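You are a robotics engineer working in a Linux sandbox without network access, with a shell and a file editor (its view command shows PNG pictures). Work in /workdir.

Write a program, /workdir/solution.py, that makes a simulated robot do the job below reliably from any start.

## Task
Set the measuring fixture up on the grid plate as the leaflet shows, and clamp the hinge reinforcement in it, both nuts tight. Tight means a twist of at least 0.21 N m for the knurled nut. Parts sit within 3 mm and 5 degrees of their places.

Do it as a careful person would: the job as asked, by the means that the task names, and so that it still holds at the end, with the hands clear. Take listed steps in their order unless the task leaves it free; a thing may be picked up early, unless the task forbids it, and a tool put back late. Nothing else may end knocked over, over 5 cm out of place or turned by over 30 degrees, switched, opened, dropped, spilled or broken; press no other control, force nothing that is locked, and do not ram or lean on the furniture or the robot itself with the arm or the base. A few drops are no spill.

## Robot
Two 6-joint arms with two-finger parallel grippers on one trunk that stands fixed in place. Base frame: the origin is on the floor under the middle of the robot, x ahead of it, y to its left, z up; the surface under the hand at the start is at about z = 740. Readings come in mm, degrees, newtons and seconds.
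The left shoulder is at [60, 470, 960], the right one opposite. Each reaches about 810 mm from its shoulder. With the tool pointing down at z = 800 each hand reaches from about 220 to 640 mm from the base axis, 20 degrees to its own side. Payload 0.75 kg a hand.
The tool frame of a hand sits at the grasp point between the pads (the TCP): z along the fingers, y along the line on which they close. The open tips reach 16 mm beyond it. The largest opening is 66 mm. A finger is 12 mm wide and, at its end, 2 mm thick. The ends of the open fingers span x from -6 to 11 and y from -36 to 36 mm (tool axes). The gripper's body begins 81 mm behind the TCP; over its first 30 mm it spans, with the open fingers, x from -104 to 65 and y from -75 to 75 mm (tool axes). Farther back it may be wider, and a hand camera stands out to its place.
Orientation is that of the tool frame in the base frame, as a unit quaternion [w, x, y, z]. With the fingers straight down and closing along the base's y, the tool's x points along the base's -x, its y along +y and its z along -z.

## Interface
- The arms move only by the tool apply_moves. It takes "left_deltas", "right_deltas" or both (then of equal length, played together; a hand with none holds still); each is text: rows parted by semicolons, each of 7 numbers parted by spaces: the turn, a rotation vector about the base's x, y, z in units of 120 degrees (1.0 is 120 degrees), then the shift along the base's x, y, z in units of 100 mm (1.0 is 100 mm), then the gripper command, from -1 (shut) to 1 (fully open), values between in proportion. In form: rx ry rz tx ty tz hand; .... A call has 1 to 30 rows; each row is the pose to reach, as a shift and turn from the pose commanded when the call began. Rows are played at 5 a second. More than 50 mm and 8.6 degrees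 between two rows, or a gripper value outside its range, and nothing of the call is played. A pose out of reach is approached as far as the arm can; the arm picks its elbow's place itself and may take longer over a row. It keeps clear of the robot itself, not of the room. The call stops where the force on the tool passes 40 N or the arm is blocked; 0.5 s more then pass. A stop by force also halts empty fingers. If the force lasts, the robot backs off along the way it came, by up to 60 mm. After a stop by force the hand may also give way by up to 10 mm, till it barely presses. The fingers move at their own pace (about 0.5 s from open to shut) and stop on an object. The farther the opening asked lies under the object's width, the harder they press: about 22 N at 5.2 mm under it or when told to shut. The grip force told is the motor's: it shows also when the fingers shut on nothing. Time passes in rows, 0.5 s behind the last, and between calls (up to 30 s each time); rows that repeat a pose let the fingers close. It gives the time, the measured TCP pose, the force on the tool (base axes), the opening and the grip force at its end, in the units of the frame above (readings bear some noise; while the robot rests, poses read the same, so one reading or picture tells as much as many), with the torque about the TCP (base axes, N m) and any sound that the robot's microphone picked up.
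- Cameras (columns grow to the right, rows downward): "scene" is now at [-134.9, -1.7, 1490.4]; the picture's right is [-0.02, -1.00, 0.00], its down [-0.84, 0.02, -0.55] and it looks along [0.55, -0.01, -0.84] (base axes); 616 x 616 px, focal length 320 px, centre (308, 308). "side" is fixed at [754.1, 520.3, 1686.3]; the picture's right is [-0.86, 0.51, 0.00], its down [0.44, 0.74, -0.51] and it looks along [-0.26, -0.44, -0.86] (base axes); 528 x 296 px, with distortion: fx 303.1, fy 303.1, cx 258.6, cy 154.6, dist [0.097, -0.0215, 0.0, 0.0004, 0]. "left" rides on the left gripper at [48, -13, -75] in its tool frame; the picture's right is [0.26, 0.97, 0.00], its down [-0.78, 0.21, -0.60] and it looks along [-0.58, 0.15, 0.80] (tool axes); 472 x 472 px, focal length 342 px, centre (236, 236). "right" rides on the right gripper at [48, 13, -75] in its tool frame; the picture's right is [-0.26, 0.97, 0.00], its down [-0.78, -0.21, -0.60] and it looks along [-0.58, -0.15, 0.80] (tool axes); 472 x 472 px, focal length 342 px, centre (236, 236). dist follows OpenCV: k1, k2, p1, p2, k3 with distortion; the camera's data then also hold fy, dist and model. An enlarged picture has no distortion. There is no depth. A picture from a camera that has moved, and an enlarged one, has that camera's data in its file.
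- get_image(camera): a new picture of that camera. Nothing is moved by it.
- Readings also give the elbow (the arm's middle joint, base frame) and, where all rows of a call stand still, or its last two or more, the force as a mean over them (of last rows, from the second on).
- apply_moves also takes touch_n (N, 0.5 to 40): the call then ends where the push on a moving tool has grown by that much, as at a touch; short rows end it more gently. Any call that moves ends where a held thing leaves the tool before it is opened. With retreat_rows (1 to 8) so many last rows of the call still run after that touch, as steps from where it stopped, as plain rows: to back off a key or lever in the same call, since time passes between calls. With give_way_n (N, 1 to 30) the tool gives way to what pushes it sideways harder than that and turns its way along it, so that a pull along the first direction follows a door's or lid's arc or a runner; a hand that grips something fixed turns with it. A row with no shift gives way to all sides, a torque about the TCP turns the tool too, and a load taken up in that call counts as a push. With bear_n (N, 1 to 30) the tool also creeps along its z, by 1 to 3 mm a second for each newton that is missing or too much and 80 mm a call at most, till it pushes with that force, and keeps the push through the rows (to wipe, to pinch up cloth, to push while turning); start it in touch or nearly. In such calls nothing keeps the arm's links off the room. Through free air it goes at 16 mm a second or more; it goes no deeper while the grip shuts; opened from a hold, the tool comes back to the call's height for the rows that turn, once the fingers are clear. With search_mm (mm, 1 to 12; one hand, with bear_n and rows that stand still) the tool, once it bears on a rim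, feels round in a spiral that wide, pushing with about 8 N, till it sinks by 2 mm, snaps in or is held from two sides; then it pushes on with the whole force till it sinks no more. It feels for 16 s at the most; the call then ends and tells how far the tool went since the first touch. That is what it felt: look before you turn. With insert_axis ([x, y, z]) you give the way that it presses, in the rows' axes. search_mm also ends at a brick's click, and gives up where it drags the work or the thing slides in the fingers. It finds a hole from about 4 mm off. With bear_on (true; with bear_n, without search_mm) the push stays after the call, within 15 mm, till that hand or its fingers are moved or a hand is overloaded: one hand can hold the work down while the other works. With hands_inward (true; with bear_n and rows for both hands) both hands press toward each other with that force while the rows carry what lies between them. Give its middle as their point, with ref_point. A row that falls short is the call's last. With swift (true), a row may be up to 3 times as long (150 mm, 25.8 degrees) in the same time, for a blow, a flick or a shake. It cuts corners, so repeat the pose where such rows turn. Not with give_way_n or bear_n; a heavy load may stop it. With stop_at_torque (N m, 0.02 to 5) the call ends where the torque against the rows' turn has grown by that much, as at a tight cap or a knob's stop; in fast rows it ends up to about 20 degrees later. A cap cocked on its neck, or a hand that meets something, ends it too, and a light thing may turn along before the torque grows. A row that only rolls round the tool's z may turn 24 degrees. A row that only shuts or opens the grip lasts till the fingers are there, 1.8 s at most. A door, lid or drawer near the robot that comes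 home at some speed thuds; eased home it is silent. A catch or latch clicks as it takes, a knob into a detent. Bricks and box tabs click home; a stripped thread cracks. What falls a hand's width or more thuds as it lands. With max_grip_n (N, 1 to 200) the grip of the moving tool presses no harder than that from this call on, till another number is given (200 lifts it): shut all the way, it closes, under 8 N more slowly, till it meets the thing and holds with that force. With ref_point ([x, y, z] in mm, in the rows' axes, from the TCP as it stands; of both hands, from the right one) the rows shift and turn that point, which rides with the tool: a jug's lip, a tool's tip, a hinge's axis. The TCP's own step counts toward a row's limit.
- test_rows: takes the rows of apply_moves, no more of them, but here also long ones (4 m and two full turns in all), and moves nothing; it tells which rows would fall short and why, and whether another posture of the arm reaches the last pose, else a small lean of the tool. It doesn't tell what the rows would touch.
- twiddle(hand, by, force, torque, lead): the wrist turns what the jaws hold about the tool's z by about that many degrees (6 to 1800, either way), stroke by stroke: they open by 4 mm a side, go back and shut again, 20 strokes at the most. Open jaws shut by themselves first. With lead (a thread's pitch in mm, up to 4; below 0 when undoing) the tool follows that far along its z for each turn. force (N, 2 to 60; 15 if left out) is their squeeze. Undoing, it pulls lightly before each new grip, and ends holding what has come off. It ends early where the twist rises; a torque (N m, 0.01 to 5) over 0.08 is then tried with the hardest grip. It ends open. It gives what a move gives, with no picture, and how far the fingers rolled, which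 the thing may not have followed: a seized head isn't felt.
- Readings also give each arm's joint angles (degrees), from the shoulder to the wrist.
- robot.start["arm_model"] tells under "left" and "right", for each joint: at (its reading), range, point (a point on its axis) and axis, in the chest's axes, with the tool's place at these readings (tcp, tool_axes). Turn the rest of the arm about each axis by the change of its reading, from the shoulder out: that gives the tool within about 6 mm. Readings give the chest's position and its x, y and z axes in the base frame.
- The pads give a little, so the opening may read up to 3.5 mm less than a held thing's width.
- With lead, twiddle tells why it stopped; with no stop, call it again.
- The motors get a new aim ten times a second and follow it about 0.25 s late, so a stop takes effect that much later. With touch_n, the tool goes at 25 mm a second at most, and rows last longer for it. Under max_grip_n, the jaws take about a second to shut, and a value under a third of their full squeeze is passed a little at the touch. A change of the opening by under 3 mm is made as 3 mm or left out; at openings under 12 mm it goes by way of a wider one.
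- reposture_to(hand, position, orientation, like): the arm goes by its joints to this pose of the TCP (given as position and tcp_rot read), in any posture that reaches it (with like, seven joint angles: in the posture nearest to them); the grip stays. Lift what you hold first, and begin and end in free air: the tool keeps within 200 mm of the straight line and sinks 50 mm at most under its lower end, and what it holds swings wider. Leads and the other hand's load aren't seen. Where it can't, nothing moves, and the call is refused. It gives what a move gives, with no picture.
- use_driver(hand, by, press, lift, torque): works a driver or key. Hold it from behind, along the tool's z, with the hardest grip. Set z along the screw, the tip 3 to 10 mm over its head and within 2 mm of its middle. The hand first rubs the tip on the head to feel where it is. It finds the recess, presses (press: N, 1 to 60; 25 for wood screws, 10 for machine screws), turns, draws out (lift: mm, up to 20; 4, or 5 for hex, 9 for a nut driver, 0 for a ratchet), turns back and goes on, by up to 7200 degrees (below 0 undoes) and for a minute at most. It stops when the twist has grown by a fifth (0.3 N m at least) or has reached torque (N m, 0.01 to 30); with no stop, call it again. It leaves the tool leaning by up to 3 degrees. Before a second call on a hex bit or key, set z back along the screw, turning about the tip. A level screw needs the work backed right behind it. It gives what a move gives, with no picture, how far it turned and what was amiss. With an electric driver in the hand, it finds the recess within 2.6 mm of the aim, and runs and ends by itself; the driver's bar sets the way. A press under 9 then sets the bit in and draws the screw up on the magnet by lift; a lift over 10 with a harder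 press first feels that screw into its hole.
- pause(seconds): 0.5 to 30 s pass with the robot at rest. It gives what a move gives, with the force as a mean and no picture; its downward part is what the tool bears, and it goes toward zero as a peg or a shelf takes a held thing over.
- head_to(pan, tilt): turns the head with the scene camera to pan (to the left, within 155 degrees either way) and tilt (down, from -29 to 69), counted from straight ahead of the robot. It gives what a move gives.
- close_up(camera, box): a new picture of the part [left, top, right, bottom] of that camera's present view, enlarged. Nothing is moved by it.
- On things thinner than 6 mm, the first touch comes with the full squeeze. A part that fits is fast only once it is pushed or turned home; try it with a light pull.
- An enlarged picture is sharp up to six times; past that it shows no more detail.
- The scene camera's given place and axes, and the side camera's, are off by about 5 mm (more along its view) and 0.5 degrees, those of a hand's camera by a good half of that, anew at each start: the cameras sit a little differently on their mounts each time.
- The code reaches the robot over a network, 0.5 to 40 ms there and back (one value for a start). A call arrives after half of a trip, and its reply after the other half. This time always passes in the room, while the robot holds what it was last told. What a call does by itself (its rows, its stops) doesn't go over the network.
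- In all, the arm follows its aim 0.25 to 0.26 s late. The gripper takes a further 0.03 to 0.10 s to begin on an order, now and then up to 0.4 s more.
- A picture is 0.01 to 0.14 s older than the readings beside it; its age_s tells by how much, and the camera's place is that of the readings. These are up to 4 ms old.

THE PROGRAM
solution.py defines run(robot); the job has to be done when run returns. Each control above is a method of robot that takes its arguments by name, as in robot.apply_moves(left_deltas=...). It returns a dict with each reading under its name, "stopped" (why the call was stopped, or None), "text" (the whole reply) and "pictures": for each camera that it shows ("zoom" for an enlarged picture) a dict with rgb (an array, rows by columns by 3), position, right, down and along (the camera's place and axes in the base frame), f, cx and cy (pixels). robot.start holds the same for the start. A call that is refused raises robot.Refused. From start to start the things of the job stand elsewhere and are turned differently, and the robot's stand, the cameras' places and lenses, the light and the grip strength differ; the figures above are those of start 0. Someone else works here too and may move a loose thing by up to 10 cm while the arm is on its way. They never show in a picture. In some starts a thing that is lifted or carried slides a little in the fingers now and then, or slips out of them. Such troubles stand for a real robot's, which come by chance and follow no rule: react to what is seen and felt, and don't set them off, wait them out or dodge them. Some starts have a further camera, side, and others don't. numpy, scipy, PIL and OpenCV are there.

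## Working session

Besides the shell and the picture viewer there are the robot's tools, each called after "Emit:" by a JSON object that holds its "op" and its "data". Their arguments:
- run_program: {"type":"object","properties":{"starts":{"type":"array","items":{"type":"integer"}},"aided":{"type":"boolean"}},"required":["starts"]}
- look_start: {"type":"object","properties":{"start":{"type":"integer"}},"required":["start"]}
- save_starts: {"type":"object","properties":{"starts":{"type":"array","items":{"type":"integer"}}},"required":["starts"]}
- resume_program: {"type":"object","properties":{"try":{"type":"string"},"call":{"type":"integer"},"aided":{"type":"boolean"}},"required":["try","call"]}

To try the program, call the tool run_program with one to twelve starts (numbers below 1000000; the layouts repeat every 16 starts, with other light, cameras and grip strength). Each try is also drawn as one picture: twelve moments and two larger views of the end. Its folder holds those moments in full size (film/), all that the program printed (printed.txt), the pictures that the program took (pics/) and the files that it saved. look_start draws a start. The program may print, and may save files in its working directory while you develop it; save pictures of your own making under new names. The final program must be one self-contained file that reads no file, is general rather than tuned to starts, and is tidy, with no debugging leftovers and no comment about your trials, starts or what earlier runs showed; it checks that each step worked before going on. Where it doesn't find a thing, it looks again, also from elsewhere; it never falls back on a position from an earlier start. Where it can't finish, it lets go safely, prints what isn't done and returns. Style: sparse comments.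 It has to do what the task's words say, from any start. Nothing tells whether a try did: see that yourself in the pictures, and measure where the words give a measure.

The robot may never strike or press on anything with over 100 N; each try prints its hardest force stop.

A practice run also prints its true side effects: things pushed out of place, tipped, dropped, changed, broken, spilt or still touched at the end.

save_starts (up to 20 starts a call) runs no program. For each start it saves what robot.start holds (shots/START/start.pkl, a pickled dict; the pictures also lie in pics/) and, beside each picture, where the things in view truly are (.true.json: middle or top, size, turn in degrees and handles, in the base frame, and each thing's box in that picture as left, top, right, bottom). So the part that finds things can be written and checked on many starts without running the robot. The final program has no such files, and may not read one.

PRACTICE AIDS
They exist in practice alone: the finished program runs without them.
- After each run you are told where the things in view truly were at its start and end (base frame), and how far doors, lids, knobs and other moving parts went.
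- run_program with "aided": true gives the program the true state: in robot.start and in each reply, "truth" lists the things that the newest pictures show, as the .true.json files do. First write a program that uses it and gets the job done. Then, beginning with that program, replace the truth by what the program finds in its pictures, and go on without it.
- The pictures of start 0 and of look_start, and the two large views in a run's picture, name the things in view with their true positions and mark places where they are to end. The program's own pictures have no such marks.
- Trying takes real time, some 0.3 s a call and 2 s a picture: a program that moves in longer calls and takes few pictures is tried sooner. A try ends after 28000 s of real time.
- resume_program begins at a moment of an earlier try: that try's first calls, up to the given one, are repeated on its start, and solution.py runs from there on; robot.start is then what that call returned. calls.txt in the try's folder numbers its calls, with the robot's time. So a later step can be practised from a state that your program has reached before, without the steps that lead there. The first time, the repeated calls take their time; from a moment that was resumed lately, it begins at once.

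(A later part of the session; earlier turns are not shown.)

```bash
cd /workdir && cat src/i_work.py
```

```text
# ---------------------------------------------------------------- taking and placing

PINCH = np.array([2.5, 0, 8])
PROBES = np.vstack([[0, 0, 0], circle(1.2, count=6)[[3, 0, 2, 4, 1, 5]], circle(2.3, count=8)[[4, 0, 2, 6, 3, 5, 1, 7]]])


class Worker:
    """One hand's work with one part."""

    def __init__(self, cell, hand, part):
        self.cell, self.rig, self.arm, self.hand = cell, cell.rig, cell.arms[hand], hand
        self.part, self.shape = part, part.shape
        self.load, self.width, self.free_level = None, 0.0, 0.0

    def surroundings(self):
        near = [thing for thing in self.cell.others(self.part) if thing.distance(self.arm.tool.p) < 210]
        return near + jaws(self.arm.tool, self.arm.gap)

    def look_at_part(self, reach, anew=False):
        """The part's pose as seen within reach of where it was; anew, in whatever way it may rest."""
        part, shape, known = self.part, self.shape, self.surroundings()
        view = self.cell.close_up(self.hand, part.pose(shape.corners), reach + 2)
        seen = find_near(part, view, known, reach)
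        if anew and not part.depth and (seen.score < 0.6 or part.pose.lean > 45):
            other = explain(shape, view.project(part.pose(key_point(shape))), view, known + [Thing(PLATE, self.cell.plate)])
            other = judge(shape, other.pose, view, known, CLOSELY)
            seen = other if other.score > seen.score + 0.04 else seen
        trace("look", seen.middle - part.middle, wrap(seen.pose.yaw - part.pose.yaw), seen.score, view=view, things=[seen])  # dev
        if seen.score < SEEN:
            raise Absent("the %s is not where it was" % shape.name)
        pose = upright_like(seen.pose, shape, part.pose)
        shift, spin = seen.middle - part.middle, turn_of(pose.R @ part.pose.R.T)
        part.depth = max(seen.depth, part.depth * (norm(shift[:2]) < 6))
        if abs(shift[2]) < 3 and norm(spin[:2]) < 4:
            part.pose = part.pose.turned(rz(spin[2]), part.middle).shifted(shift * [1, 1, 0])
        else:
            part.pose = pose
        return pose

    def way_in(self, stop, tool):
        """The shift from the tool's place at a stop to where the open hand comes from."""
        hover = Planner(self.rig, self.part, self.cell.things).approach(stop, self.hand, tool, self.width)[1]
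        return (hover or tool.raised(0.8 * HOVER)).p - tool.p

    def grasp(self, leg):
        arm, planned, self.width = self.arm, self.part.pose, leg.hold.width
        relative, back = planned.inv() * leg.pick, self.way_in(leg.start, leg.pick)
        self.cell.park(but=self.hand)
        self.cell.go(arm, arm.joints(leg.pick.shifted(back)))
        seen = self.look_at_part(20, anew=True)
        distance, angle = apart(self.shape, seen, planned)
        if distance > 8 or angle > 10 or arm.joints(seen * relative, 0.3 * SPARE) is None:
            raise Surprise("the %s lies otherwise than thought" % self.shape.name)
        arm.opening, way, self.free_level = leg.start.opening(self.width), -unit(back), leg.pick.p[2] + 30
        arm.glide((seen * relative).shifted(0.75 * back))
        arm.glide((seen * relative).shifted(-24 * way), 8)
        seen = self.look_at_part(5)
        arm.settle((seen * relative).shifted(-3 * way), PINCH, way, 1.0)
        if arm.advance(PINCH, (seen * relative)(PINCH), way)[0] > 2.5:
            raise Trouble("the hand does not get down to the %s" % self.shape.name)
        self.close(seen * planned.inv() * leg.start.pose)

    def close(self, pose):
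        """Shuts the jaws on the part, which comes to about this pose, centred between them."""
        arm, held = self.arm, self.arm.tool.inv() * pose
        arm.grip(*np.arange(arm.opening - 6, self.width, -4), 0)
        trace("grasp", held(self.shape.middle), arm.gap, arm.squeeze)  # dev
        if abs(arm.gap + 1.2 - self.width) > 3.5:
            raise Trouble("the %s was missed" % self.shape.name)
        centre = self.shape.middle * [0, 0, 1] if self.shape is not HINGE else [0, 6, 10]
        self.load = Thing(self.shape, held.shifted([0, -held(centre)[1], 0]), 0.0)
        self.free_level = arm.tool.p[2] + self.part.depth + 25

    def lift(self):
        self.arm.glide(self.arm.tool.raised(self.part.depth + 8), 4)
        self.arm.glide(self.arm.tool.raised(22))
        self.look_in_hand()

    def slid(self, pose, view, hiding):
        """The likeliest poses of the load if it has slid or tipped between the pads."""
        tool, shape, found = self.arm.tool, self.shape, []
        sight, part = unit(pose(shape.middle) - view.pose.p), chip(view, pose(shape.middle), shape.size + 16, 2.2)
        for depth, tip in itertools.product(np.arange(-12, 13, 3), np.arange(-24, 25, 6)):
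            start = pose.turned(turn(tool.R[:, 1] * tip), tool(PINCH)).shifted(depth * sight)
            score, moved = slide(shape, start, part, 11, hiding, level=False)
            aside = (moved.p - start.p) @ tool.R[:, 1] + depth * sight @ tool.R[:, 1]
            found.append((score - 0.002 * aside ** 2, moved.shifted(-0.5 * aside * tool.R[:, 1])))
        return [pose for _, pose in sorted(found, key=lambda item: -item[0])[:4]]

    def look_in_hand(self):
        """Finds how the load sits in the jaws."""
        tool, shape, hiding = self.arm.tool, self.shape, self.surroundings()
        if self.arm.gap < self.width - 6:
            raise Trouble("the %s has left the hand" % shape.name)
        known = tool * self.load.pose
        view = self.cell.close_up(self.hand, known(shape.corners), 13)

        def fit(pose, prior):
            return refine(shape, pose, [chip(view, pose(shape.middle), shape.size + 4, 9)], (1.5, 1, 1.5, 1, 5, 1),
                          hiding, prior, tool.R, prior.local(tool(PINCH)))[:2]

        near = slide(shape, known, chip(view, known(shape.middle), shape.size + 8, 3), 4, hiding, level=False)[1]
        pose, score = fit(near, known)
        for _ in range(3):
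            other, better = max((fit(start, start) for start in self.slid(pose, view, hiding)), key=lambda item: item[1])
            if better < score + 0.06:
                break
            trace("wide", score, better, apart(shape, other, pose))  # dev
            pose, score = other, better
        held, pivot = upright_like(tool.inv() * pose, shape, self.load.pose), self.load.pose.local(PINCH)
        trace("in hand", score, held(pivot) - self.load.pose(pivot), turn_of(held.R @ self.load.pose.R.T),  # dev
              view=view, things=[Thing(shape, pose)])  # dev
        if score < SEEN:
            raise Trouble("the %s is not seen in the hand" % shape.name)
        self.load.pose = held

    def holding_at(self, pose):
        """The tool's pose that brings the load to a pose."""
        return pose * self.load.pose.inv()

    def offset(self, goal):
        return goal.inv() * self.arm.tool * self.load.pose

    def carry(self, goal, depth):
        self.free_level = 0.0
        self.cell.go(self.arm, self.arm.joints(self.holding_at(goal.raised(depth + 16))), self.load, [self.part])
        self.free_level = self.arm.tool.p[2]
        self.look_in_hand()

    def probes(self, goal):
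        """The goal, then places around it."""
        return [goal.shifted(probe) for probe in PROBES @ rz(azimuth_from(self.hand, goal.p)).T]

    def enter(self, goal, depth):
        """Feels the load into its hole, or over its stud or pins."""
        arm = self.arm
        for probe in self.probes(goal):
            arm.settle(self.holding_at(probe.raised(depth + 3)), self.load.pose.p, -UP)
            left, lead = arm.advance(self.load.pose.p, goal.p + UP * (depth - 4.5), -UP, 3.5)
            trace("enter", probe.p - goal.p, self.offset(goal).p - UP * depth, self.offset(goal).lean, lead)  # dev
            if left < 1.3:
                return
            arm.glide(self.holding_at(goal.raised(depth + 14)), 6)
            self.look_in_hand()
        raise Trouble("the %s does not go in" % self.shape.name)

    def sink(self, goal):
        """Takes the entered load down to the goal."""
        arm = self.arm
        arm.shift(-UP * max(self.offset(goal).p[2] - 4, 0))
        left, lead = arm.advance(self.load.pose.p, goal.p, -UP, 5)
        trace("home", self.offset(goal).p, self.offset(goal).lean, lead, arm.force)  # dev
        if left > 3:
            raise Trouble("the %s sticks" % self.shape.name)

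    def set_down(self, goal):
        """Takes the load straight down until it bears."""
        self.arm.glide(self.holding_at(goal.raised(4)), 6)
        _, lead = self.arm.advance(self.load.pose.p, goal.p - 2.5 * UP, -UP, 1.5)
        trace("down", self.offset(goal).p, self.offset(goal).lean, lead)  # dev
        self.arm.shift(UP * lead)

    def release(self, stop):
        """Opens by degrees, so that the part does not jump, and withdraws."""
        self.part.pose, self.part.depth, self.part.vouched, self.load = stop.seat, stop.depth + stop.drop, False, None
        self.arm.grip(*np.maximum(self.width + np.array([-3.5, -3.5, 0, 0, 4, JAW_PLAY]), 12))
        self.arm.glide(self.arm.tool.shifted(self.way_in(stop, self.arm.tool)), 10)
        self.free_level = 0.0

    def check(self):
        """Whether the part rests as it was meant to."""
        meant = self.part.pose
        if agree(self.shape, self.look_at_part(5, anew=True), meant):
            self.part.pose = meant
        return self.part.pose is meant

    def place(self, leg):
        stop = leg.stop
        goal = upright_like(stop.pose, self.shape, leg.place * self.load.pose)
        self.carry(goal, stop.depth)
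        if stop.depth:
            self.enter(goal, stop.depth)
            self.sink(goal.raised(0 if stop.drop else 1.5))
        else:
            self.set_down(goal)
        self.release(stop)
        return self.check()

    def straighten(self, stop):
        """Turns the load about its stud into its place."""
        aim = stop.seat
        for _ in range(4):
            self.arm.glide(self.holding_at(aim), 2)
            aim = aim * Pose(R=rz(-self.offset(stop.seat).yaw))
            trace("straighten", self.offset(stop.seat).yaw, self.arm.force)  # dev
            if abs(self.offset(stop.seat).yaw) < 1:
                break
        self.release(stop)
        return self.check()

    def shove(self, leg):
        """Pushes another part along the table with the load."""
        arm, stop = self.arm, leg.stop
        start = upright_like(stop.pose, self.shape, leg.place * self.load.pose)
        self.carry(start, 5)
        arm.settle(self.holding_at(start), self.load.pose.p, -UP, 1.0)
        arm.glide(self.holding_at(start.shifted(stop.shove)), 3)
        stop.shoved.pose = stop.shoved.pose.shifted(stop.shove - 7 * unit(stop.shove))
        arm.glide(arm.tool.shifted(-5 * unit(stop.shove)), 3)
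        arm.glide(arm.tool.raised(25))
        self.put_down()

    def put_down(self):
        """Sets the load down at a free place."""
        self.look_in_hand()
        others, hold = self.cell.others(self.part), Hold(self.load.pose.inv(), self.width, 0)
        stops = table_stops(self.shape, others, 8) + hole_stops(self.shape, others, self.cell.plate)
        leg = Planner(self.rig, self.part, self.cell.things, [hold]).best_at(stops, hand=self.hand)[1]
        if leg is None:
            raise Trouble("there is no place for the %s" % self.shape.name)
        Worker.place(self, leg)

    def move(self, leg):
        """Does a leg of the part's way; returns whether the part rests at its end."""
        self.grasp(leg)
        if self.shape is FINGER and norm(self.part.pose.p - leg.stop.seat.p) < 3:
            return self.straighten(leg.stop)
        self.lift()
        return self.shove(leg) if leg.stop.shoved else self.place(leg)

    def rise(self):
        if self.arm.tool.p[2] < self.free_level - 2:
            self.arm.glide(self.arm.tool.raised(self.free_level - self.arm.tool.p[2]), 5)

    def back_out(self):
        """After trouble, leaves the hand empty and free."""
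        arm = self.arm
        for _ in range(4):
            if not self.load or arm.gap < self.width - 6:
                break
            with contextlib.suppress(Trouble):
                self.rise()
                self.put_down()
            arm.setbacks.append(arm.tool)
        if self.load and arm.gap > self.width - 6:
            self.lower()
        if self.load:
            self.cell.forget(self.part)
            self.load = None
        arm.grip(max(arm.opening, arm.gap + JAW_PLAY, self.width + JAW_PLAY))
        with contextlib.suppress(Trouble):
            self.rise()

    def lower(self):
        """Takes the load straight down onto whatever is below."""
        with contextlib.suppress(Trouble):
            for _ in range(6):
                if self.arm.advance(PINCH, UP * TABLE, -UP)[1] > 3:
                    break


# ---------------------------------------------------------------- running a nut down its stud

PITCH, KNURL, STRIDE, TIGHT = 1.25, 28.0, 4.0, 0.21


def wrench_hold(tilt):
    """The tool's pose in the nut's frame for turning it, the fingertips clear of what it clamps."""
    R = tool_axes(0, tilt)
    tool = Pose(-R @ [2.5, 0, 10], R)
    return tool.raised(5.5 - tool(EXTREMES[:4])[:, 2].min())


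class NutRunner(Worker):
    """Turns a nut by strokes of the leaning hand about the stud."""

    def swing(self, seat, hand, hold, heights):
        """The longest run of the nut's turns, falling, through which a hand can follow it in this hold."""
        arm = self.cell.arms[hand]
        obstacles = Obstacles([thing for thing in self.cell.others(self.part) if thing.distance(seat.p) < 330])
        centre = azimuth_from(hand, seat.p) - heading(hold.R[:, 2] if abs(hold.R[2, 2]) < 0.99 else -hold.R[:, 0])

        def free(angle):
            tools = [Pose(seat.p + UP * height, rz(angle)) * hold for height in heights]
            q = arm.joints(tools[0], SPARE)
            if q is None or q[2] < 49 or q[4] < 14 or abs(q[[3, 5]]).max() > 150:
                return False
            bodies = [hand_bodies(hand, tool, KNURL + JAW_PLAY) for tool in tools]
            return all(obstacles.clearance(body[2:], 6) > 5 and obstacles.clearance(body[:2], 4) > 3 for body in bodies)

        angles = centre + np.arange(60, -61, -STRIDE)
        return max((list(run) for ok, run in itertools.groupby(angles, free) if ok), key=len, default=[])

    def arc(self, seat, hold, angles, height):
        poses = [Pose(seat.p + UP * (height + PITCH * (angle - angles[0]) / 360), rz(angle)) * hold for angle in angles]
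        return self.arm.through(poses)

    def place(self, leg):
        """Starts the nut on its thread."""
        seat, height = leg.stop.pose, leg.stop.depth
        now = (leg.place * self.load.pose).yaw
        angles = self.swing(seat, self.hand, self.load.pose.inv(), [height - 2])
        angles = angles if len(angles) > 3 else now + np.arange(10, -11, -STRIDE)
        trace("swing", len(angles))  # dev
        goal = Pose(seat.p, rz(angles[0]))
        self.carry(goal, height)
        return self.start(goal, height, angles)

    def start(self, goal, height, angles):
        """Presses the nut on and turns it, until a light pull leaves it there."""
        arm = self.arm
        for probe in self.probes(goal):
            arm.settle(self.holding_at(probe.raised(height + 3)), self.load.pose.p, -UP)
            arm.advance(self.load.pose.p, goal.p + UP * (height - 4), -UP)
            arm.follow(self.arc(probe, self.load.pose.inv(), angles, height - 3))
            arm.glide(arm.tool.raised(4), 2)
            self.look_in_hand()
            trace("pulled", self.offset(goal).p - UP * height, arm.force)  # dev
            if self.offset(goal).p[2] < height - 0.5:
                arm.glide(arm.tool.raised(-1), 2)
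                self.release(Stop(goal.raised(self.offset(goal).p[2])))
                self.part.depth = 4
                return True
            arm.glide(arm.tool.raised(12), 4)
        raise Trouble("the nut does not take its thread")

    def best_swing(self, seat):
        """The hand, hold and turns for the longest strokes."""
        def merit(way):
            hand, hold, angles = way
            tool = Pose(seat.p, rz(np.mean(angles or [0]))) * hold
            return min(len(angles), 22) + hold.lean / 30 - self.cell.arms[hand].misgivings(tool.p, tool.R)

        return max(((hand, hold, self.swing(seat, hand, hold, [0, 8]))
                    for hand in SIDE for hold in map(wrench_hold, (25, 30, 35, *range(38, 60, 2)))), key=merit)

    def height(self, seat):
        """How high the nut stands over its seat, by a look."""
        view = self.cell.close_up(self.hand, self.part.pose(NUT.corners), 10)
        hiding = self.surroundings()
        seen = max((judge(NUT, seat.raised(rise), view, hiding, (0.6, 0.6, 3, 0.1, 0.1, 0.1)) for rise in range(11)),
                   key=lambda thing: thing.score)
        trace("nut", seen.pose.p - seat.p, seen.score, view=view, things=[seen])  # dev
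        if seen.score < SEEN:
            raise Absent("the nut is not seen on its stud")
        self.part.pose = seat.raised(max(seen.pose.p[2] - seat.p[2], 0))
        return self.part.pose.p[2] - seat.p[2]

    def stroke(self, seat, hold, angles, height, **options):
        """Grips, turns, lets go and swings back; returns how far the hand turned and whether the twist stopped it."""
        arm, path = self.arm, self.arc(seat, hold, angles, height)
        arm.grip(0)
        if abs(arm.gap + 1.2 - KNURL) > 3.5:
            raise Trouble("the nut was missed")
        before = arm.tool
        stopped = arm.follow(path[1:], **options)
        turned = -turn_of(arm.tool.R @ before.R.T)[2]
        trace("stroke", (arm.tool * hold.inv()).p - seat.p - UP * height, turned, arm.moment[2], arm.force, arm.gap, arm.squeeze)  # dev
        arm.grip(KNURL + JAW_PLAY)
        if arm.follow([q for q, angle in zip(path, angles) if angles[0] - angle < max(turned - 2, 1)][::-1]):
            raise Trouble("the %s hand was stopped" % self.hand)
        return turned, "torque" in (stopped or "")

    def spin(self, seat, hold, angles, height, drop):
        """Strokes for the nut to sink by drop, or until it keeps resisting."""
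        sunk, stalls = 0.0, 0
        while sunk < drop and stalls < 3:
            turned, stalled = self.stroke(seat, hold, angles, max(height - sunk, 0), stop_at_torque=0.3)
            sunk, stalls = sunk + PITCH * max(turned, 10) / 360, (stalls + 1) * stalled

    def tighten(self, seat, hold, angles):
        """Turns with the whole grip until the nut meets the wanted twist twice running."""
        for _ in range(5):
            for _ in range(3):
                self.stroke(seat, hold, angles, 0)
            if all(self.stroke(seat, hold, angles, 0, stop_at_torque=TIGHT)[1] for _ in range(2)):
                return True
        return False

    def take_position(self, seat):
        """Brings the open jaws around the nut; returns the hold and the turns of a stroke."""
        self.hand, hold, angles = self.best_swing(seat)
        trace("strokes", self.hand, 180 - hold.lean, len(angles))  # dev
        if len(angles) < 4:
            raise Trouble("no hand has room to turn the nut")
        arm = self.arm = self.cell.arms[self.hand]
        first = Pose(self.part.pose.p, rz(angles[0])) * hold
        self.cell.park(but=self.hand)
        self.cell.go(arm, arm.joints(first.raised(30)))
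        arm.opening, self.free_level = KNURL + JAW_PLAY, first.p[2] + 30
        arm.glide(first.raised(20), 8)
        arm.glide(first, 4)
        return hold, np.linspace(angles[0], angles[-1], len(angles) // 2 + 1)

    def run_down(self, seat):
        """Turns the nut down to its seat and tight; returns whether the twist was felt."""
        hold, angles = self.take_position(seat)
        heights = [self.height(seat)]
        while heights[-1] > 1.5:
            self.spin(seat, hold, angles, heights[-1], min(2.5, heights[-1] - 0.5))
            heights.append(self.height(seat))
            if len(heights) > 3 and heights[-4] - heights[-1] < 1:
                self.part.placed = heights[-1] < 8.5
                raise Trouble("the nut does not go down")
        self.spin(seat, hold, angles, heights[-1], heights[-1] + 0.5)
        felt = self.tighten(seat, hold, angles[:7])
        if self.height(seat) > 1.5:
            raise Trouble("the nut is not down")
        self.rise()
        return felt
```

```bash
cd /workdir && cat src/g_plan.py
```

```text
# ---------------------------------------------------------------- keeping clear

HOVER = 60.0
JAW_PLAY = 12.0
SWEEP = {hand: Shape("sweep", [Solid(np.vstack([solid.corners, solid.corners - UP * HOVER])) for solid in palm.solids[:4]],
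                     step=4.0) for hand, palm in PALM.items()}


def hand_bodies(hand, tool, gap, palms=PALM):
    return jaws(tool, gap) + [Thing(palms[hand], tool)]


class Obstacles:
    def __init__(self, things):
        self.bulky = [thing for thing in things if thing.shape.step >= 3] + [Thing(BODY, Pose())]
        self.points = np.vstack([thing.pose(thing.shape.skin) for thing in things if thing.shape.step < 3] + [UP])

    def clearance(self, bodies, least=25.0, table=True):
        """The least gap between the bodies and these things, if it is under least."""
        for body in bodies:
            skin = body.pose(body.shape.skin)
            low, high = skin.min(0) - least, skin.max(0) + least
            near = self.points[((self.points > low) & (self.points < high)).all(1)]
            gaps = [body.distance(near).min()] if len(near) else []
            gaps += [thing.distance(skin).min() for thing in self.bulky
                     if thing.distance(body.middle) < body.shape.size + least]
            least = min([least] + gaps + [skin[:, 2].min() - TABLE] * table)
            if least < 0:
                break
        return least


def route(arm, goal, things, load=None):
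    """Joint angles that take the hand, and what it holds, clear of the things to the goal."""
    hand, calibration, obstacles = arm.hand, arm.rig.calibration, Obstacles(things)
    if goal is None:
        raise Trouble("the %s hand cannot reach" % hand)

    def room(q):
        tool = calibration.tool(hand, q)
        bodies = hand_bodies(hand, tool, arm.gap) + ([Thing(load.shape, tool * load.pose)] if load else [])
        return tool.p, obstacles.clearance(bodies)

    ends, checked = [room(arm.q), room(goal)], {}

    def clear(a, b):
        key = (a.tobytes(), b.tobytes())
        if key not in checked:
            checked[key] = all(gap >= min(20, *(own - 1.5 + 0.15 * norm(at - end) for end, own in ends))
                               for at, gap in map(room, joint_line(hand, a, b, 14)))
        return checked[key]

    def detours(q):
        tool = calibration.tool(hand, q)
        back = unit((SHOULDER[hand] - tool.p) * [1, 1, 0])
        vias = [(rise + pull, arm.joints(tool.shifted(UP * rise + back * pull), SPARE))
                for rise, pull in ((30, 4), (60, 10), (100, 20), (60, 60), (150, 40), (110, 130), (220, 100), (170, 220))]
        return [(0, q)] + [via for via in vias if via[1] is not None]

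    for (_, first), (_, second) in sorted(itertools.product(detours(arm.q), detours(goal)), key=lambda p: p[0][0] + p[1][0]):
        legs = [(a, b) for a, b in ((arm.q, first), (second, goal), (first, second)) if a is not b]
        if all(clear(*leg) for leg in legs):
            stops = [arm.q, first, second, goal]
            return [q for a, b in zip(stops, stops[1:]) if a is not b for q in joint_line(hand, a, b) + [b]]
    raise Trouble("no clear way for the %s hand" % hand)


# ---------------------------------------------------------------- ways to hold a part

PAD_FACE = Solid(np.vstack([box((-2, 7), (-1, 1), (15,)), box((-9, 13), (-1, 1), (-12,))]))
EXTREMES = np.vstack([box((-2, 7), (-13, 13), (16,)), box((-112,), (-24, 24), (-92,)), box((-23, 23), (-75, 75), (-72,)),
                      box((56,), (-12, 12), (-69,)), box((65,), (-12, 12), (-82,))])


@dataclass(eq=False)
class Hold:
    tool: Pose
    width: float
    cost: float


def handles(shape):
    """Where the jaws can close: their turn about z, the width, the middle plane's touching points, anchors, cost."""
    def barrel(width, low, high, cost=0.0):
        anchors = [high - 2, high - 5, low + 2] if high - low < 12 else [high - 5, high - 13, (low + high) / 2 - 3, low + 6]
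        return 0, width, box((0,), (0,), np.arange(low + 0.5, high)), box((0,), (0,), anchors), cost

    if shape is FINGER:
        return [(0, 22, box(np.arange(-45.5, 0), (0,), np.arange(0.5, 10)), box((-38, -24, -10), (0,), (6.5, 9)), 0)]
    if shape is HINGE:
        return [(90, 24, box((0,), np.arange(-12.5, 25), np.arange(2.5, 17)), box((0,), (-5, 4, 15), (10, 14)), 0),
                (0, 44, box(np.arange(-8.5, 9), (6,), np.arange(2.5, 17)), box((-4, 0, 4), (6,), (10, 14)), 0.3)]
    if shape is SPHERE:
        return [barrel(18, 14, 31), (0, 25, box((-3, 3), (0,), (56, 62)), box((0,), (0,), (59,)), 0.3)]
    return [barrel(*{GOLD: (22, 14, 43), BLUE: (22, 14, 63), PAD: (18, 10, 19.5), PIN: (18, 10, 20), NUT: (28, 4, 15.5),
                     BLACK_SPACER: (20, 1, 41), WHITE_SPACER: (20, 1, 61)}[shape])]


def neck_holds():
    """A pin can also be pinched just above its head, with the corners of the fingertips."""
    for tilt in (*range(-60, -19, 5), *range(20, 61, 5)):
        R = tool_axes(0, tilt)
        corner = R @ [7 if tilt < 0 else -2, 0, 16]
        yield Hold(Pose([1.2, 0, 20.7] - corner, R), 10, 5.0)


@functools.cache
def holds_of(shape):
    """Holds in the part's frame; those of a turned part are tried at all spins about its axis."""
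    turned, holds = isinstance(shape, Turned), list(neck_holds()) if shape is PIN else []
    tilts, flips = (range(-180, 180, 5), (0,)) if turned else (range(-60, 61, 5), (0, 180))
    for yaw, width, face, anchors, cost in handles(shape):
        depths = (3, 8, 11, 13.5) if shape in (PAD, PIN, NUT) else (3, 9, 13)
        for flip, tilt, anchor, depth in itertools.product(flips, tilts, anchors, depths):
            R = tool_axes(yaw + flip, tilt)
            tool = Pose(anchor - R @ [2.5, 0, depth], R)
            if abs(tilt) <= 60 and anchor[2] == anchors[:, 2].max() and np.ptp(face[:, 2]) > 7:
                tool = tool.raised(max(0, face[:, 2].min() + 2 - tool(EXTREMES[:4])[:, 2].min()))
            touching = face[PAD_FACE.distance(tool.local(face)) < 0]
            span = 3.5 * norm(touching.std(0)) if len(touching) > 2 else 0
            skin = shape.skin[abs(tool.local(shape.skin)[:, 1]) > width / 2 + 0.3]
            bodies = [(jaw, skin) for jaw in jaws(tool, width) + jaws(tool, width + JAW_PLAY) if len(skin)]
            bodies += [(Thing(palm, tool), shape.skin) for palm in PALM.values()]
            if span >= 4.5 and all(body.distance(points).min() > 1.5 for body, points in bodies):
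                lever = norm(np.cross(anchor - shape.middle, UP)) / 30
                holds.append(Hold(tool, width, cost + (6 / span) ** 2 + (depth / 25) ** 2 + lever ** 2))
    return holds


def spins_of(shape):
    return np.array([rz(spin) for spin in (range(0, 360, 10) if isinstance(shape, Turned) else (0,))])


# ---------------------------------------------------------------- planning a part's way

BLOCKED = 9.0


@dataclass(eq=False)
class Stop:
    """Where a part is taken, or let go to sink by drop; it comes free of it when raised by depth.

    A part that lies askew by some degrees is turned into this pose by the closing jaws.
    With shove, the part is not let go here but moved on by that much, to push another one."""
    pose: Pose
    depth: float = 0.0
    toll: float = 0.0
    drop: float = 0.0
    seats: tuple = ()
    skew: float = 0.0
    shove: np.ndarray = None
    shoved: Thing = None

    @property
    def seat(self):
        return self.pose.raised(-self.drop)

    def opening(self, width):
        return min(OPEN, width + JAW_PLAY + 0.5 * abs(self.skew))


@dataclass(eq=False)
class Leg:
    hand: str
    hold: Hold
    pick: Pose
    place: Pose
    start: Stop
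    stop: Stop


@dataclass(eq=False)
class Way:
    """The legs of a part, the room that they need, and the loose parts that stand in it."""
    cost: float
    part: Thing
    legs: list = ()
    room: list = ()
    blockers: list = ()


def split_loose(things):
    return [thing for thing in things if not thing.loose], [thing for thing in things if thing.loose]


class Planner:
    """Finds the cheapest chain of picks and placings, checking clearances only where they matter."""

    def __init__(self, rig, part, things, holds=None):
        self.rig, self.part, self.shape = rig, part, part.shape
        self.things = [thing for thing in things if thing is not part]
        self.holds, self.spins = holds or holds_of(part.shape), spins_of(part.shape)
        self.R = self.spins @ np.array([hold.tool.R for hold in self.holds])[:, None]
        self.p = np.einsum("sij,hj->hsi", self.spins, [hold.tool.p for hold in self.holds])
        self.hold_costs = np.array([hold.cost for hold in self.holds])
        self.costs, self.least, self.confirmed, self.surroundings = {}, {}, set(), {}

    def rate(self, stop):
        """Lower bounds on the cost of each hand, hold and spin at a stop."""
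        if stop not in self.costs:
            down = -self.R[..., 2] @ stop.pose.R[2]
            sideways = abs(self.R[..., 1] @ stop.pose.R[2])
            able = (down > 0.45) & (sideways < 0.45)
            R, p = stop.pose.R @ self.R[able], stop.pose(self.p[able])
            floor = stop.pose(self.shape.corners)[:, 2].min() + (stop.depth if self.shape in PEGS else 0)
            heights = R[:, 2] @ EXTREMES.T + p[:, 2:]
            height = heights[:, :4].min(1) - floor
            fixed = 2.2 * (1 - down[able]) + 8 * sideways[able] ** 2 + (np.maximum(3.5 - height, 0) / 2.5) ** 2
            fixed[(height < 1.3) | (heights[:, 4:].min(1) < TABLE + 2)] = np.inf
            self.costs[stop] = np.full((2, *able.shape), np.inf, np.float32)
            for k, hand in enumerate(SIDE):
                self.costs[stop][k][able] = fixed + strain(ik(hand, p, R)) + self.rig.arms[hand].misgivings(p, R)
            self.least[stop] = self.costs[stop].min(2)
        return self.least[stop]

    def approach(self, stop, hand, tool, width):
        """The cost of the tight spots at this pose, the pose from which the open hand best comes in, and its bodies."""
        arm, best = self.rig.arms[hand], (np.inf, None, [])
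        tools = [tool.shifted(stop.shove * t) for t in (0, 0.33, 0.67, 1)] if stop.shoved else [tool]
        if any(arm.joints(pose, SPARE) is None for pose in tools + [tool.raised(stop.depth + 16)]):
            return best
        if stop not in self.surroundings:
            near = [thing for thing in self.things if thing.distance(stop.pose.p) < 330]
            seats = [thing for thing in near if thing in stop.seats or thing.shape is PLATE]
            fixed, loose = split_loose([thing for thing in near if thing not in seats])
            self.surroundings[stop] = Obstacles(seats + [self.part] * bool(stop.skew)), Obstacles(fixed), Obstacles(loose)
        seats, fixed, loose = self.surroundings[stop]
        for cost, palms, hover in ((0.7, PALM, tool.raised(0.8 * HOVER)), (0, SWEEP, tool * Pose(-UP * HOVER))):
            bodies = [body for pose in tools for body in hand_bodies(hand, pose, stop.opening(width), palms)]
            gap = fixed.clearance(bodies, 8, table=False)
            if gap < 2 or seats.clearance(bodies[:2], 2) < 1 or seats.clearance(bodies[2:], 4) < 3:
                break
            spare = loose.clearance(bodies, 9, table=False)
            cost += (8 - gap) ** 2 / 12 + (BLOCKED if spare < 3 else (9 - spare) ** 2 / 10)
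            if cost < best[0] and arm.joints(hover, SPARE) is not None:
                best = cost, hover, bodies
        return best

    def tool(self, stop, k, h):
        spin = self.costs[stop][k, h].argmin()
        return stop.pose * Pose(self.p[h, spin], self.R[h, spin]), spin

    def confirm(self, stop, k, h):
        """Checks the best spin of a hold; True if that was done before."""
        tool, spin = self.tool(stop, k, h)
        if (stop, k, h, spin) in self.confirmed:
            return True
        self.confirmed.add((stop, k, h, spin))
        self.costs[stop][k, h, spin] += self.approach(stop, list(SIDE)[k], tool, self.holds[h].width)[0]
        self.least[stop][k, h] = self.costs[stop][k, h].min()
        return False

    def best_at(self, stops, limit=np.inf, hand=None):
        """The cheapest way to hold the part at one of the stops: its cost, and a leg that ends there."""
        barred = np.array([[0 if hand in (None, own) else np.inf] for own in SIDE])
        costs = np.array([self.rate(stop) + stop.toll + self.hold_costs + barred for stop in stops])
        while costs.size and costs.min() < limit:
            s, k, h = np.unravel_index(costs.argmin(), costs.shape)
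            if self.confirm(stops[s], k, h):
                return costs[s, k, h], Leg(list(SIDE)[k], self.holds[h], None, self.tool(stops[s], k, h)[0], None, stops[s])
            costs[s, k, h] = self.least[stops[s]][k, h] + stops[s].toll + self.hold_costs[h]
        return np.inf, None

    def cheapest(self, stops, table, first, last):
        """The best chain by the bounds as they stand: its cost and its (from, hand and hold, to).

        The stops before first are starts, those from last on are goals."""
        tolls, own = np.array([stop.toll for stop in stops]), np.tile(self.hold_costs, 2)
        sources, arrive, best, steps = np.arange(first), tolls, (np.inf, 0, 0), []
        while len(sources) and len(steps) < 4:
            leaving = table[sources] + arrive[sources, None]
            totals = table + (leaving.min(0) + own)
            steps.append((totals.argmin(1), sources[leaving.argmin(0)]))
            arrive = totals.min(1) + tolls
            best = min(best, (arrive[last:].min(), len(steps), last + arrive[last:].argmin()))
            sources = first + np.flatnonzero(arrive[first:last] < best[0])
        chain, at = [], best[2]
        for chosen, sources in steps[:best[1]][::-1]:
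            chain.insert(0, (sources[chosen[at]], chosen[at], at))
            at = chain[0][0]
        return best[0], chain

    def search(self, starts, stations, goals, limit=np.inf):
        """The best way that costs less than the limit."""
        stops = starts + stations + goals
        table = np.array([self.rate(stop).ravel() for stop in stops])
        for _ in range(900 if goals else 0):
            cost, chain = self.cheapest(stops, table, len(starts), len(starts + stations))
            if not cost < limit:
                break
            ends = [(s, *divmod(column, len(self.holds))) for a, column, b in chain for s in (a, b)]
            if all([self.confirm(stops[s], k, h) for s, k, h in ends]):
                tools = [self.tool(stops[s], k, h)[0] for s, k, h in ends]
                return self.way(cost, [Leg(list(SIDE)[k], self.holds[h], *tools[2 * n:2 * n + 2], stops[a], stops[b])
                                       for n, ((a, k, h), (b, _, _)) in enumerate(zip(ends[::2], ends[1::2]))])
            for s, k, h in ends:
                for near in np.argsort(self.least[stops[s]][k] + self.hold_costs)[:5].tolist() + [h] * 8:
                    if np.isfinite(self.least[stops[s]][k, near]):
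                        self.confirm(stops[s], k, near)
                table[s] = self.least[stops[s]].ravel()
        return Way(np.inf, self.part)

    def way(self, cost, legs):
        room = [body for leg in legs for stop, tool in ((leg.start, leg.pick), (leg.stop, leg.place))
                for body in self.approach(stop, leg.hand, tool, leg.hold.width)[2]]
        room += [Thing(self.shape, stop.pose.raised(rise)) for leg in legs for rise in (0, 20)
                 for stop in [leg.stop] + [leg.start] * bool(leg.start.skew)]
        room = [Thing(body.shape, body.pose, placed=True) for body in room]
        blockers = [thing for thing in self.things if thing.loose and Obstacles([thing]).clearance(room, 4, table=False) < 3]
        return Way(cost, self.part, legs, room, blockers)


def with_room(shape, stops, things, least):
    """The stops at which the part keeps clear of what is fixed; a loose part in its way costs a toll."""
    fixed, loose = map(Obstacles, split_loose(things))
    kept = []
    for stop in stops:
        bodies = [Thing(shape, stop.pose.raised(rise)) for rise in (stop.depth + 10 * bool(stop.depth), 30)]
        if fixed.clearance(bodies, least + 1, table=False) > least:
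            spare = loose.clearance(bodies + [Thing(shape, stop.pose)], 12, table=False)
            stop.toll += BLOCKED if spare < 3 else (12 - spare) ** 2 / 20
            kept.append(stop)
    return kept


def starts_of(part, things):
    """The part as it lies, end for end if that looks the same, and as the jaws could turn it."""
    shape, poses = part.shape, [part.pose]
    if shape in REVERSIBLE and isinstance(shape, Turned):
        poses.append(part.pose * Pose(UP * shape.height, rx(180)))
    stops = [Stop(pose, part.depth, seats=tuple(thing for thing in things if part.depth and thing.placed
                                                and thing.distance(part.pose.p) < 12)) for pose in poses]
    if part.depth or (isinstance(shape, Turned) and not 45 < part.pose.lean < 135):
        return stops
    pivot = part.pose(handles(shape)[0][2].mean(0))
    skewed = [Stop(pose.turned(rz(skew), pivot), toll=1.5 + (skew / 16) ** 2, skew=skew)
              for pose in poses for skew in (-30, -22, -12, 12, 22, 30)]
    return stops + with_room(shape, skewed, [thing for thing in things if thing is not part], 3)


def free_spots(shape, things, count):
    """Well spread places on the table with room for a part and a hand around it, and how good each is."""
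    spots = box(np.arange(280, 650, 25), np.arange(-550, 551, 25), (TABLE,))
    room = np.min([thing.distance(spots + UP * z) for thing in things for z in (10, 35)], axis=0) - shape.size
    room = np.minimum(room, spots[:, 0] - 235 - shape.size)
    reach = np.array([norm(spots[:, :2] - shoulder[:2]) for shoulder in SHOULDER.values()])
    merit = np.minimum(room, 55) - 0.3 * np.maximum(reach.max(0) - 560, 0).clip(0, 100) - 0.3 * abs(reach.min(0) - 480)
    chosen = []
    for k in np.argsort(-merit):
        if room[k] > 12 and all(norm(spots[k] - spots[other]) > 70 for other in chosen):
            chosen.append(k)
    return [(spots[k], ((55 - min(room[k], 55)) / 30) ** 2) for k in chosen[:count]]


def table_stops(shape, things, count=4):
    """Places on the table where a part may be put down."""
    if shape is HINGE:
        spots = [(spot, 0) for spot in box(np.arange(290, 600, 40), np.arange(-480, 481, 40), (TABLE,))
                 if min(thing.distance(spot + 10 * UP) for thing in things if not thing.loose) > 45]
        ways = [(rz(yaw), 4.0) for yaw in range(0, 360, 20)]
    elif shape is FINGER:
        spots, ways = free_spots(shape, things, count), [(rz(yaw), 4.0) for yaw in range(0, 360, 15)]
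    else:
        spots = free_spots(shape, things, count)
        ways = [(np.eye(3), 6.0 if shape in PEGS else 4.0)] + [(rz(yaw) @ lying(shape), 8.0) for yaw in range(0, 360, 30)]
    return with_room(shape, [Stop(resting(shape, R, spot, TABLE), toll=toll + cramped)
                             for spot, cramped in spots for R, toll in ways], things, 8)


def hole_stops(shape, things, plate):
    """The plate's holes that the fixture does not need."""
    needed = np.vstack([*RINGS.values(), GRID[3, [1, 4]]])
    return with_room(shape, [Stop(plate * Pose(hole - UP * PEGS[shape]), PEGS[shape], 4.0)
                             for hole in HOLES if shape in PEGS and norm(needed - hole).min() > 1], things, 8)


def plan(rig, part, things, goals):
    """The best way for a part to one of the goals, if need be by way of places where it is taken anew."""
    planner, others = Planner(rig, part, things), [thing for thing in things if thing is not part]
    starts = starts_of(part, things)
    if planner.best_at(starts)[1] is None:
        return Way(np.inf, part)
    direct = planner.search(starts, [], goals)
    if direct.cost < 7.5:
        return direct
    stations = table_stops(part.shape, others) + hole_stops(part.shape, others, rig.calibration.plate)
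    return min(direct, planner.search(starts, stations, goals, direct.cost), key=lambda way: way.cost)


def shoves(rig, part, things):
    """Shifts along the table that take a part to where a hand can take it, the best first."""
    obstacles, found = Obstacles([thing for thing in things if thing is not part]), []
    planner, least = Planner(rig, part, things, holds_of(part.shape)[::2]), min(6, obstacles.clearance([part], table=False) - 1)
    for way in circle(1, count=18)[1:]:
        for distance in range(20, 170, 20):
            moved = part.pose.shifted(way * distance)
            if obstacles.clearance([Thing(part.shape, moved)], 7, table=False) < least or moved.p[0] > 850:
                break
            found.append((planner.best_at([Stop(moved)], 6)[0] * 1.5 + distance / 60, way * min(distance, 60)))
    return sorted((shove for shove in found if np.isfinite(shove[0])), key=lambda shove: shove[0])[:12]


def plan_shove(rig, part, things):
    """The best way to push a part that no hand can take, with a tall part held by its top."""
    best, points, shifts = Way(np.inf, part), part.pose(part.shape.skin), shoves(rig, part, things)
    centre = part.pose(key_point(part.shape)) * [1, 1, 0] + UP * (TABLE + 4)
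    for pusher in things:
        if pusher.loose and pusher is not part and pusher.shape in (WHITE_SPACER, BLUE, SPHERE):
            goals = []
            for cost, by in shifts:
                behind = points[abs((points - centre) @ np.cross(UP, unit(by))) < 11]
                start = centre + unit(by) * (((behind - centre) @ unit(by)).min() - 17)
                goals.append(Stop(Pose(start), toll=cost, shove=by + 7 * unit(by), shoved=part))
            goals = with_room(pusher.shape, goals, [thing for thing in things if thing not in (part, pusher)], 4)
            way = Planner(rig, pusher, things).search(starts_of(pusher, things), [], goals, best.cost)
            best = way if way.legs and not way.blockers else best
    return best
```

```bash
cd /workdir && cat src/c_arm.py; cat dev/ck.py dev/rec.py dev/tr.sh
```

```text
# ---------------------------------------------------------------- moving the soft arms

LIMITS = np.array([[-170, 170], [-100, 69.7], [34, 172], [-170, 170], [6, 123], [-172, 172]])
SPARE = np.array([3, 0.8, 4, 5, 3, 4])
PLAY = np.array([0.12, 0.54, 0.38, 0.08, 0.17, 0.1])
SAG = np.array([0, -0.198, -0.1, -1, -0.5, 0])
OPEN = 66.0


class Trouble(Exception):
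    """A step did not go as planned."""


class Surprise(Trouble):
    """A closer look calls for a new plan."""


class Absent(Trouble):
    """A part is not seen in its place."""


def within_limits(q, spare=0):
    return ((q >= LIMITS[:, 0] + spare) & (q <= LIMITS[:, 1] - spare)).all(-1)


def strain(q):
    """How awkward a posture is; endless beyond the limits."""
    shoulder, elbow, roll, pitch, spin = np.moveaxis(q[..., 1:], -1, 0)
    cost = ((np.maximum(shoulder - 64, 0) / 4) ** 2 + (np.maximum(68 - elbow, 0) / 14) ** 2 + (roll / 90) ** 2
            + (np.maximum(30 - pitch, 0) / 16) ** 2 + (np.maximum(pitch - 95, 0) / 25) ** 2 + (spin / 140) ** 2)
    return np.where(within_limits(q), cost, np.inf)


def joint_line(hand, start, goal, step=40.0):
    """Joint angles from start to goal, eased in and out, about step mm a row at most."""
    probe = [fk(hand, start + (goal - start) * t) for t in np.linspace(0, 1, 7)]
    length = max(max(norm(b.p - a.p), 5.4 * norm(turn_of(b.R @ a.R.T))) for a, b in zip(probe, probe[1:]))
    count = int(np.ceil(max(6 * length, 4 * abs(goal - start).max(), 1) / step))
    paces = np.r_[0.5, np.ones(count - 1), 0.5] if count > 1 else np.ones(1)
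    return [start + (goal - start) * t for t in np.cumsum(paces) / paces.sum()]


class Arm:
    """One arm. Its commands lead the wanted joint angles by the joints' friction and sag."""

    def __init__(self, rig, hand):
        self.rig, self.hand = rig, hand
        self.opening, self.setbacks = OPEN, []
        self.read(rig.robot.start)
        self.aim, self.adrift = fk(hand, self.q), True

    def read(self, reply):
        self.q = read_joints(reply, self.hand)
        self.gap = float(reply[self.hand + "_finger_gap"])
        self.squeeze = float(reply[self.hand + "_grasp_force"])
        self.force, self.moment = (np.array(reply[self.hand + name]) for name in ("_wrist_force", "_moment"))

    @property
    def tool(self):
        return self.rig.calibration.tool(self.hand, self.q)

    def joints(self, pose, spare=0):
        q = self.rig.calibration.joints(self.hand, pose)
        return q if within_limits(q, spare) else None

    def misgivings(self, p, R):
        """A cost for tool poses like those at which something went wrong."""
        return sum(2.5 * (norm(p - pose.p) < 50) * np.exp(((R * pose.R).sum((-1, -2)) - 3) / 0.1) for pose in self.setbacks)

    def lead(self, q, way):
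        torques = gravity_torques(self.hand, q)
        return q + SAG * torques + way * (PLAY + [0, 0.088 * torques[1], 0, 0, 0, 0])

    def anchor(self, q=None):
        """Goes by the joints to q, which also makes the commanded pose known again."""
        q = self.lead(self.q if q is None else q, 0)
        self.aim, self.adrift = fk(self.hand, q), False
        x, y, z, w = Rotation.from_matrix(self.aim.R).as_quat()
        self.rig.call("reposture_to", hand=self.hand, position=self.aim.p.tolist(),
                      orientation=[float(w), float(x), float(y), float(z)], like=np.insert(q, 2, 0).tolist())

    def send(self, poses, openings=None, **options):
        """Plays commanded poses as rows; returns why the robot stopped, or None."""
        rows = list(zip(poses, openings or [self.opening] * len(poses)))
        for batch in (rows[k:k + 30] for k in range(0, len(rows), 30)):
            text = "; ".join(" ".join(f"{v:.6f}" for v in (*turn_of(pose.R @ self.aim.R.T) / 120,
                                                           *(pose.p - self.aim.p) / 100, 2 * opening / OPEN - 1))
                             for pose, opening in batch)
            reply = self.rig.call("apply_moves", **{self.hand + "_deltas": text}, **options)
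            self.aim = batch[-1][0]
            if reply["stopped"] or "out of reach" in reply["text"]:
                self.adrift = True
                trace("STOP out of reach", self.q) if not reply["stopped"] else None  # dev
                return reply["stopped"] or "out of reach"
        return None

    def follow(self, path, **options):
        """Goes through these joint angles; returns why the robot stopped, or None."""
        if self.adrift:
            self.anchor()
        poses, at, way = [self.aim], self.q, np.zeros(6)
        for q in path:
            moving = abs(q - at) > 0.03
            way, at = np.where(moving, np.sign(q - at), way), np.where(moving, q, at)
            last, pose = poses[-1], fk(self.hand, self.lead(q, way))
            spin = turn_of(pose.R @ last.R.T)
            count = max(1, int(np.ceil(max(norm(pose.p - last.p) / 49, norm(spin) / 8.4))))
            poses += [Pose(last.p + (pose.p - last.p) * t, turn(spin * t) @ last.R) for t in np.arange(1, count + 1) / count]
        return self.send(poses[1:], **options)

    def through(self, poses):
        path = [self.joints(pose) for pose in poses]
        if any(q is None for q in path):
            raise Trouble("the %s hand cannot reach" % self.hand)
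        return path

    def line(self, goal, step=12.0):
        """Joint angles along the straight way of the tool to the goal."""
        start = self.tool
        spin = turn_of(goal.R @ start.R.T)
        count = int(np.ceil(max(norm(goal.p - start.p), 4 * norm(spin), 0.1) / step))
        return self.through(Pose(start.p + (goal.p - start.p) * t, turn(spin * t) @ start.R)
                            for t in np.arange(1, count + 1) / count)

    def glide(self, goal, step=12.0):
        if self.follow(self.line(goal, step)):
            raise Trouble("the %s hand was stopped" % self.hand)

    def shift(self, by, step=4.0):
        """Moves the command without a turn, which the arm follows most truly."""
        count = max(1, int(np.ceil(norm(by) / step)))
        if self.send([self.aim.shifted(by * t) for t in np.arange(1, count + 1) / count]):
            raise Trouble("the %s hand was stopped" % self.hand)

    def settle(self, goal, point, way, within=0.7):
        """Comes to the goal along a way, and anew until a point of the tool lies true across that way."""
        bias = np.zeros(3)
        for attempt in range(6):
            self.glide(goal.shifted(bias - 9 * way), 8)
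            self.glide(goal.shifted(bias), 3)
            miss = across(goal(point) - self.tool(point), way)
            trace("settle", miss)  # dev
            if norm(miss) < within + 0.12 * attempt:
                break
            bias += 0.6 * miss

    def advance(self, point, goal, way, press=3.0):
        """Takes a point of the tool along a way as far as the goal, unless the command runs press mm ahead.

        Returns the way left and that lead."""
        lead = 0.0
        for _ in range(12):
            ahead = (goal - self.tool(point)) @ way
            if ahead < 0.6 or lead > press:
                break
            step = np.clip(ahead, 1.1, 4.5)
            self.shift(step * way, 2.3)
            lead = max(0.0, lead + step - ahead + (goal - self.tool(point)) @ way)
        return (goal - self.tool(point)) @ way, lead

    def grip(self, *openings):
        """Takes the jaws through these openings."""
        openings = [min(opening, OPEN) for opening in openings + openings[-1:]]
        self.opening = openings[-1]
        self.send([self.aim] * len(openings), openings)


class Rig:
    """The robot with its two arms and its cameras."""

    def __init__(self, robot):
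        self.robot = robot
        self.calibration = Calibration(Pose())
        self.arms = {hand: Arm(self, hand) for hand in SIDE}
        self.lenses = {name: View(picture) for name, picture in robot.start["pictures"].items()}

    def call(self, name, **arguments):
        try:
            reply = getattr(self.robot, name)(**arguments)
        except self.robot.Refused as refusal:
            raise Trouble("the robot refused: %s" % refusal) from refusal
        if "left_position" in reply:
            for arm in self.arms.values():
                arm.read(reply)
        return reply

    def camera(self, name):
        if name in SIDE:
            return self.arms[name].tool * self.calibration.mount(name)
        return self.lenses[name].pose

    def picture(self, name):
        view = View(self.call("get_image", camera=name)["pictures"][name])
        if name in SIDE:
            view.pose = self.camera(name)
        return view

    def close_up(self, name, points, margin=10.0, most=6.0):
        """An enlarged picture of what lies within margin mm of the points."""
        lens, pose = self.lenses[name], self.camera(name)
        points = np.reshape(points, (-1, 3))
        uv = lens.project(points, pose)
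        extra = margin * lens.f / max(pose.local(points)[:, 2].min(), 30)
        side = lens.size.min()
        half = np.clip(np.ptp(uv, axis=0).max() / 2 + extra, side / most / 2, side / 2)
        if half > 0.45 * side and name in SIDE:
            return self.picture(name)
        middle = np.clip((uv.min(0) + uv.max(0)) / 2 + 0.5, half, lens.size - half)
        reply = self.call("close_up", camera=name, box=np.r_[middle - half, middle + half].tolist())
        view = View(reply["pictures"]["zoom"])
        view.pose = pose
        return view
from lib import *
import lib
_SH={s.name:s for s in [*PARTS,*RACKS,PLATE,STUD,LEAFLET]}
class _Rk(pickle.Unpickler):
    def persistent_load(s,i): return {'shape':lambda:_SH[i[1]],'robot':lambda:None,'class':lambda:getattr(lib,i[1]),'rgb':lambda:None}[i[0]]()
    def find_class(s,m,n):
        return getattr(lib,n) if hasattr(lib,n) and m in('solution','__main__','builtins_') else super().find_class(m,n)
def ck(run,n):
    f=max((int(os.path.basename(p)[2:-4]),p) for p in glob.glob('/workdir/runs/%s/ck*.pkl'%run) if int(os.path.basename(p)[2:-4])<=n)[1]
    return _Rk(open(f,'rb')).load()
import pickle as _pk, time as _tm, traceback as _tb
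np.set_printoptions(precision=2, suppress=True, linewidth=200)
_REC=[]
class _Pk(_pk.Pickler):
    def persistent_id(s,o):
        if isinstance(o,Pose): return ('Pose',o.p.tolist(),o.R.tolist())
def _fmt(x):
    if isinstance(x,(float,np.floating)): return '%.2f'%x
    if isinstance(x,np.ndarray): return '['+' '.join(('%.1f' if abs(v)>=.095 and abs(v)<100 else '%.0f' if abs(v)>=100 else '%.2f')%v for v in x.ravel())+']'
    if isinstance(x,(list,tuple)): return '('+' '.join(_fmt(v) for v in x)+')'
    return str(x)
def trace(*items,view=None,things=()):
    r=_REC[0]; line='%d %.0fs '%(r.n,r.t)+' '.join(_fmt(i) for i in items)
    r.txt.write(line+'\n'); r.txt.flush()
    if view is not None:
        d={k:v for k,v in view.__dict__.items() if k!='rgb'}; d['jpg']=cv2.imencode('.jpg',np.ascontiguousarray(view.rgb),[1,95])[1]
        r.note('view',line,d,[(t.shape.name,t.pose) for t in things])
class Recorder:
    def __init__(s, robot):
        s._r=robot; s.start=robot.start; s.Refused=robot.Refused; s.f=open('log.pkl','wb'); s.txt=open('trace.txt','w'); s.n=0; s.t=0; s.last=robot.start; s.real=0; s.t0=_tm.time()
        _REC[:]=[s]
    def note(s,*item):
        _Pk(s.f).dump(item); s.f.flush()
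    def __getattr__(s,name):
        f=getattr(s._r,name)
        def g(**kw):
            if s.n>3600 or _tm.time()-s.t0>5400: raise SystemError("watchdog")
            t=_tm.time(); r=f(**kw); s.real+=_tm.time()-t; s.n+=1; s.t=r.get('t',s.t)
            if 'left_position' in r: s.last=r
            s.reply=r
            s.note(name,kw,{k:v for k,v in r.items() if k!='pictures'},s.n)
            if r.get('stopped'): trace('STOP',r['stopped'])
            txt=r.get('text','')
            for ln in txt.splitlines():
                if 'sound' in ln.lower() or 'heard' in ln.lower(): trace('SOUND',ln[:150])
            return r
        return g
_SHAPES={s.name:s for s in [*PARTS,*RACKS,PLATE,STUD,LEAFLET]}
class _Ck(_pk.Pickler):
    def persistent_id(s,o):
        if isinstance(o,Shape): return ('shape',o.name)
        if isinstance(o,Recorder): return ('robot',)
        if isinstance(o,type) and o.__module__==Pose.__module__: return ('class',o.__name__)
        if isinstance(o,np.ndarray) and o.dtype==np.uint8 and o.size>1e4: return ('rgb',)
    def reducer_override(s,o):
        if not isinstance(o,type) and type(o).__module__==Pose.__module__ and hasattr(o,'__dict__') and not callable(o) or isinstance(o,Pose):
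            return (object.__new__,(type(o),),o.__dict__)
        return NotImplemented
class _Rk(_pk.Unpickler):
    def persistent_load(s,i): return {'shape':lambda:_SHAPES[i[1]],'robot':lambda:_REC[0],'class':lambda:globals()[i[1]],'rgb':lambda:None}[i[0]]()
def checkpoint(obj):
    n=_REC[0].n; _Ck(open('ck%d.pkl'%n,'wb')).dump(obj); trace('ck',n)
def restore(run,n):
    _REC[0].n=n; return _Rk(open('/workdir/runs/%s/ck%d.pkl'%(run,n),'rb')).load()
#!/bin/bash
# tr.sh run from to [grep]
grep -v ' ck ' /workdir/runs/$1/trace.txt | awk -v a=${2:-0} -v b=${3:-99999} '$1>=a && $1<=b' | grep -E "${4:-.}" | sed 's/ [0-9]*s / /; s/; the commanded.*//; s/stopped in row//; s/-\?0\.0[0-9]/0/g; s/\(\.[0-9]\)[0-9]\([] ]\|$\)/\1\2/g' | cut -c1-140
```

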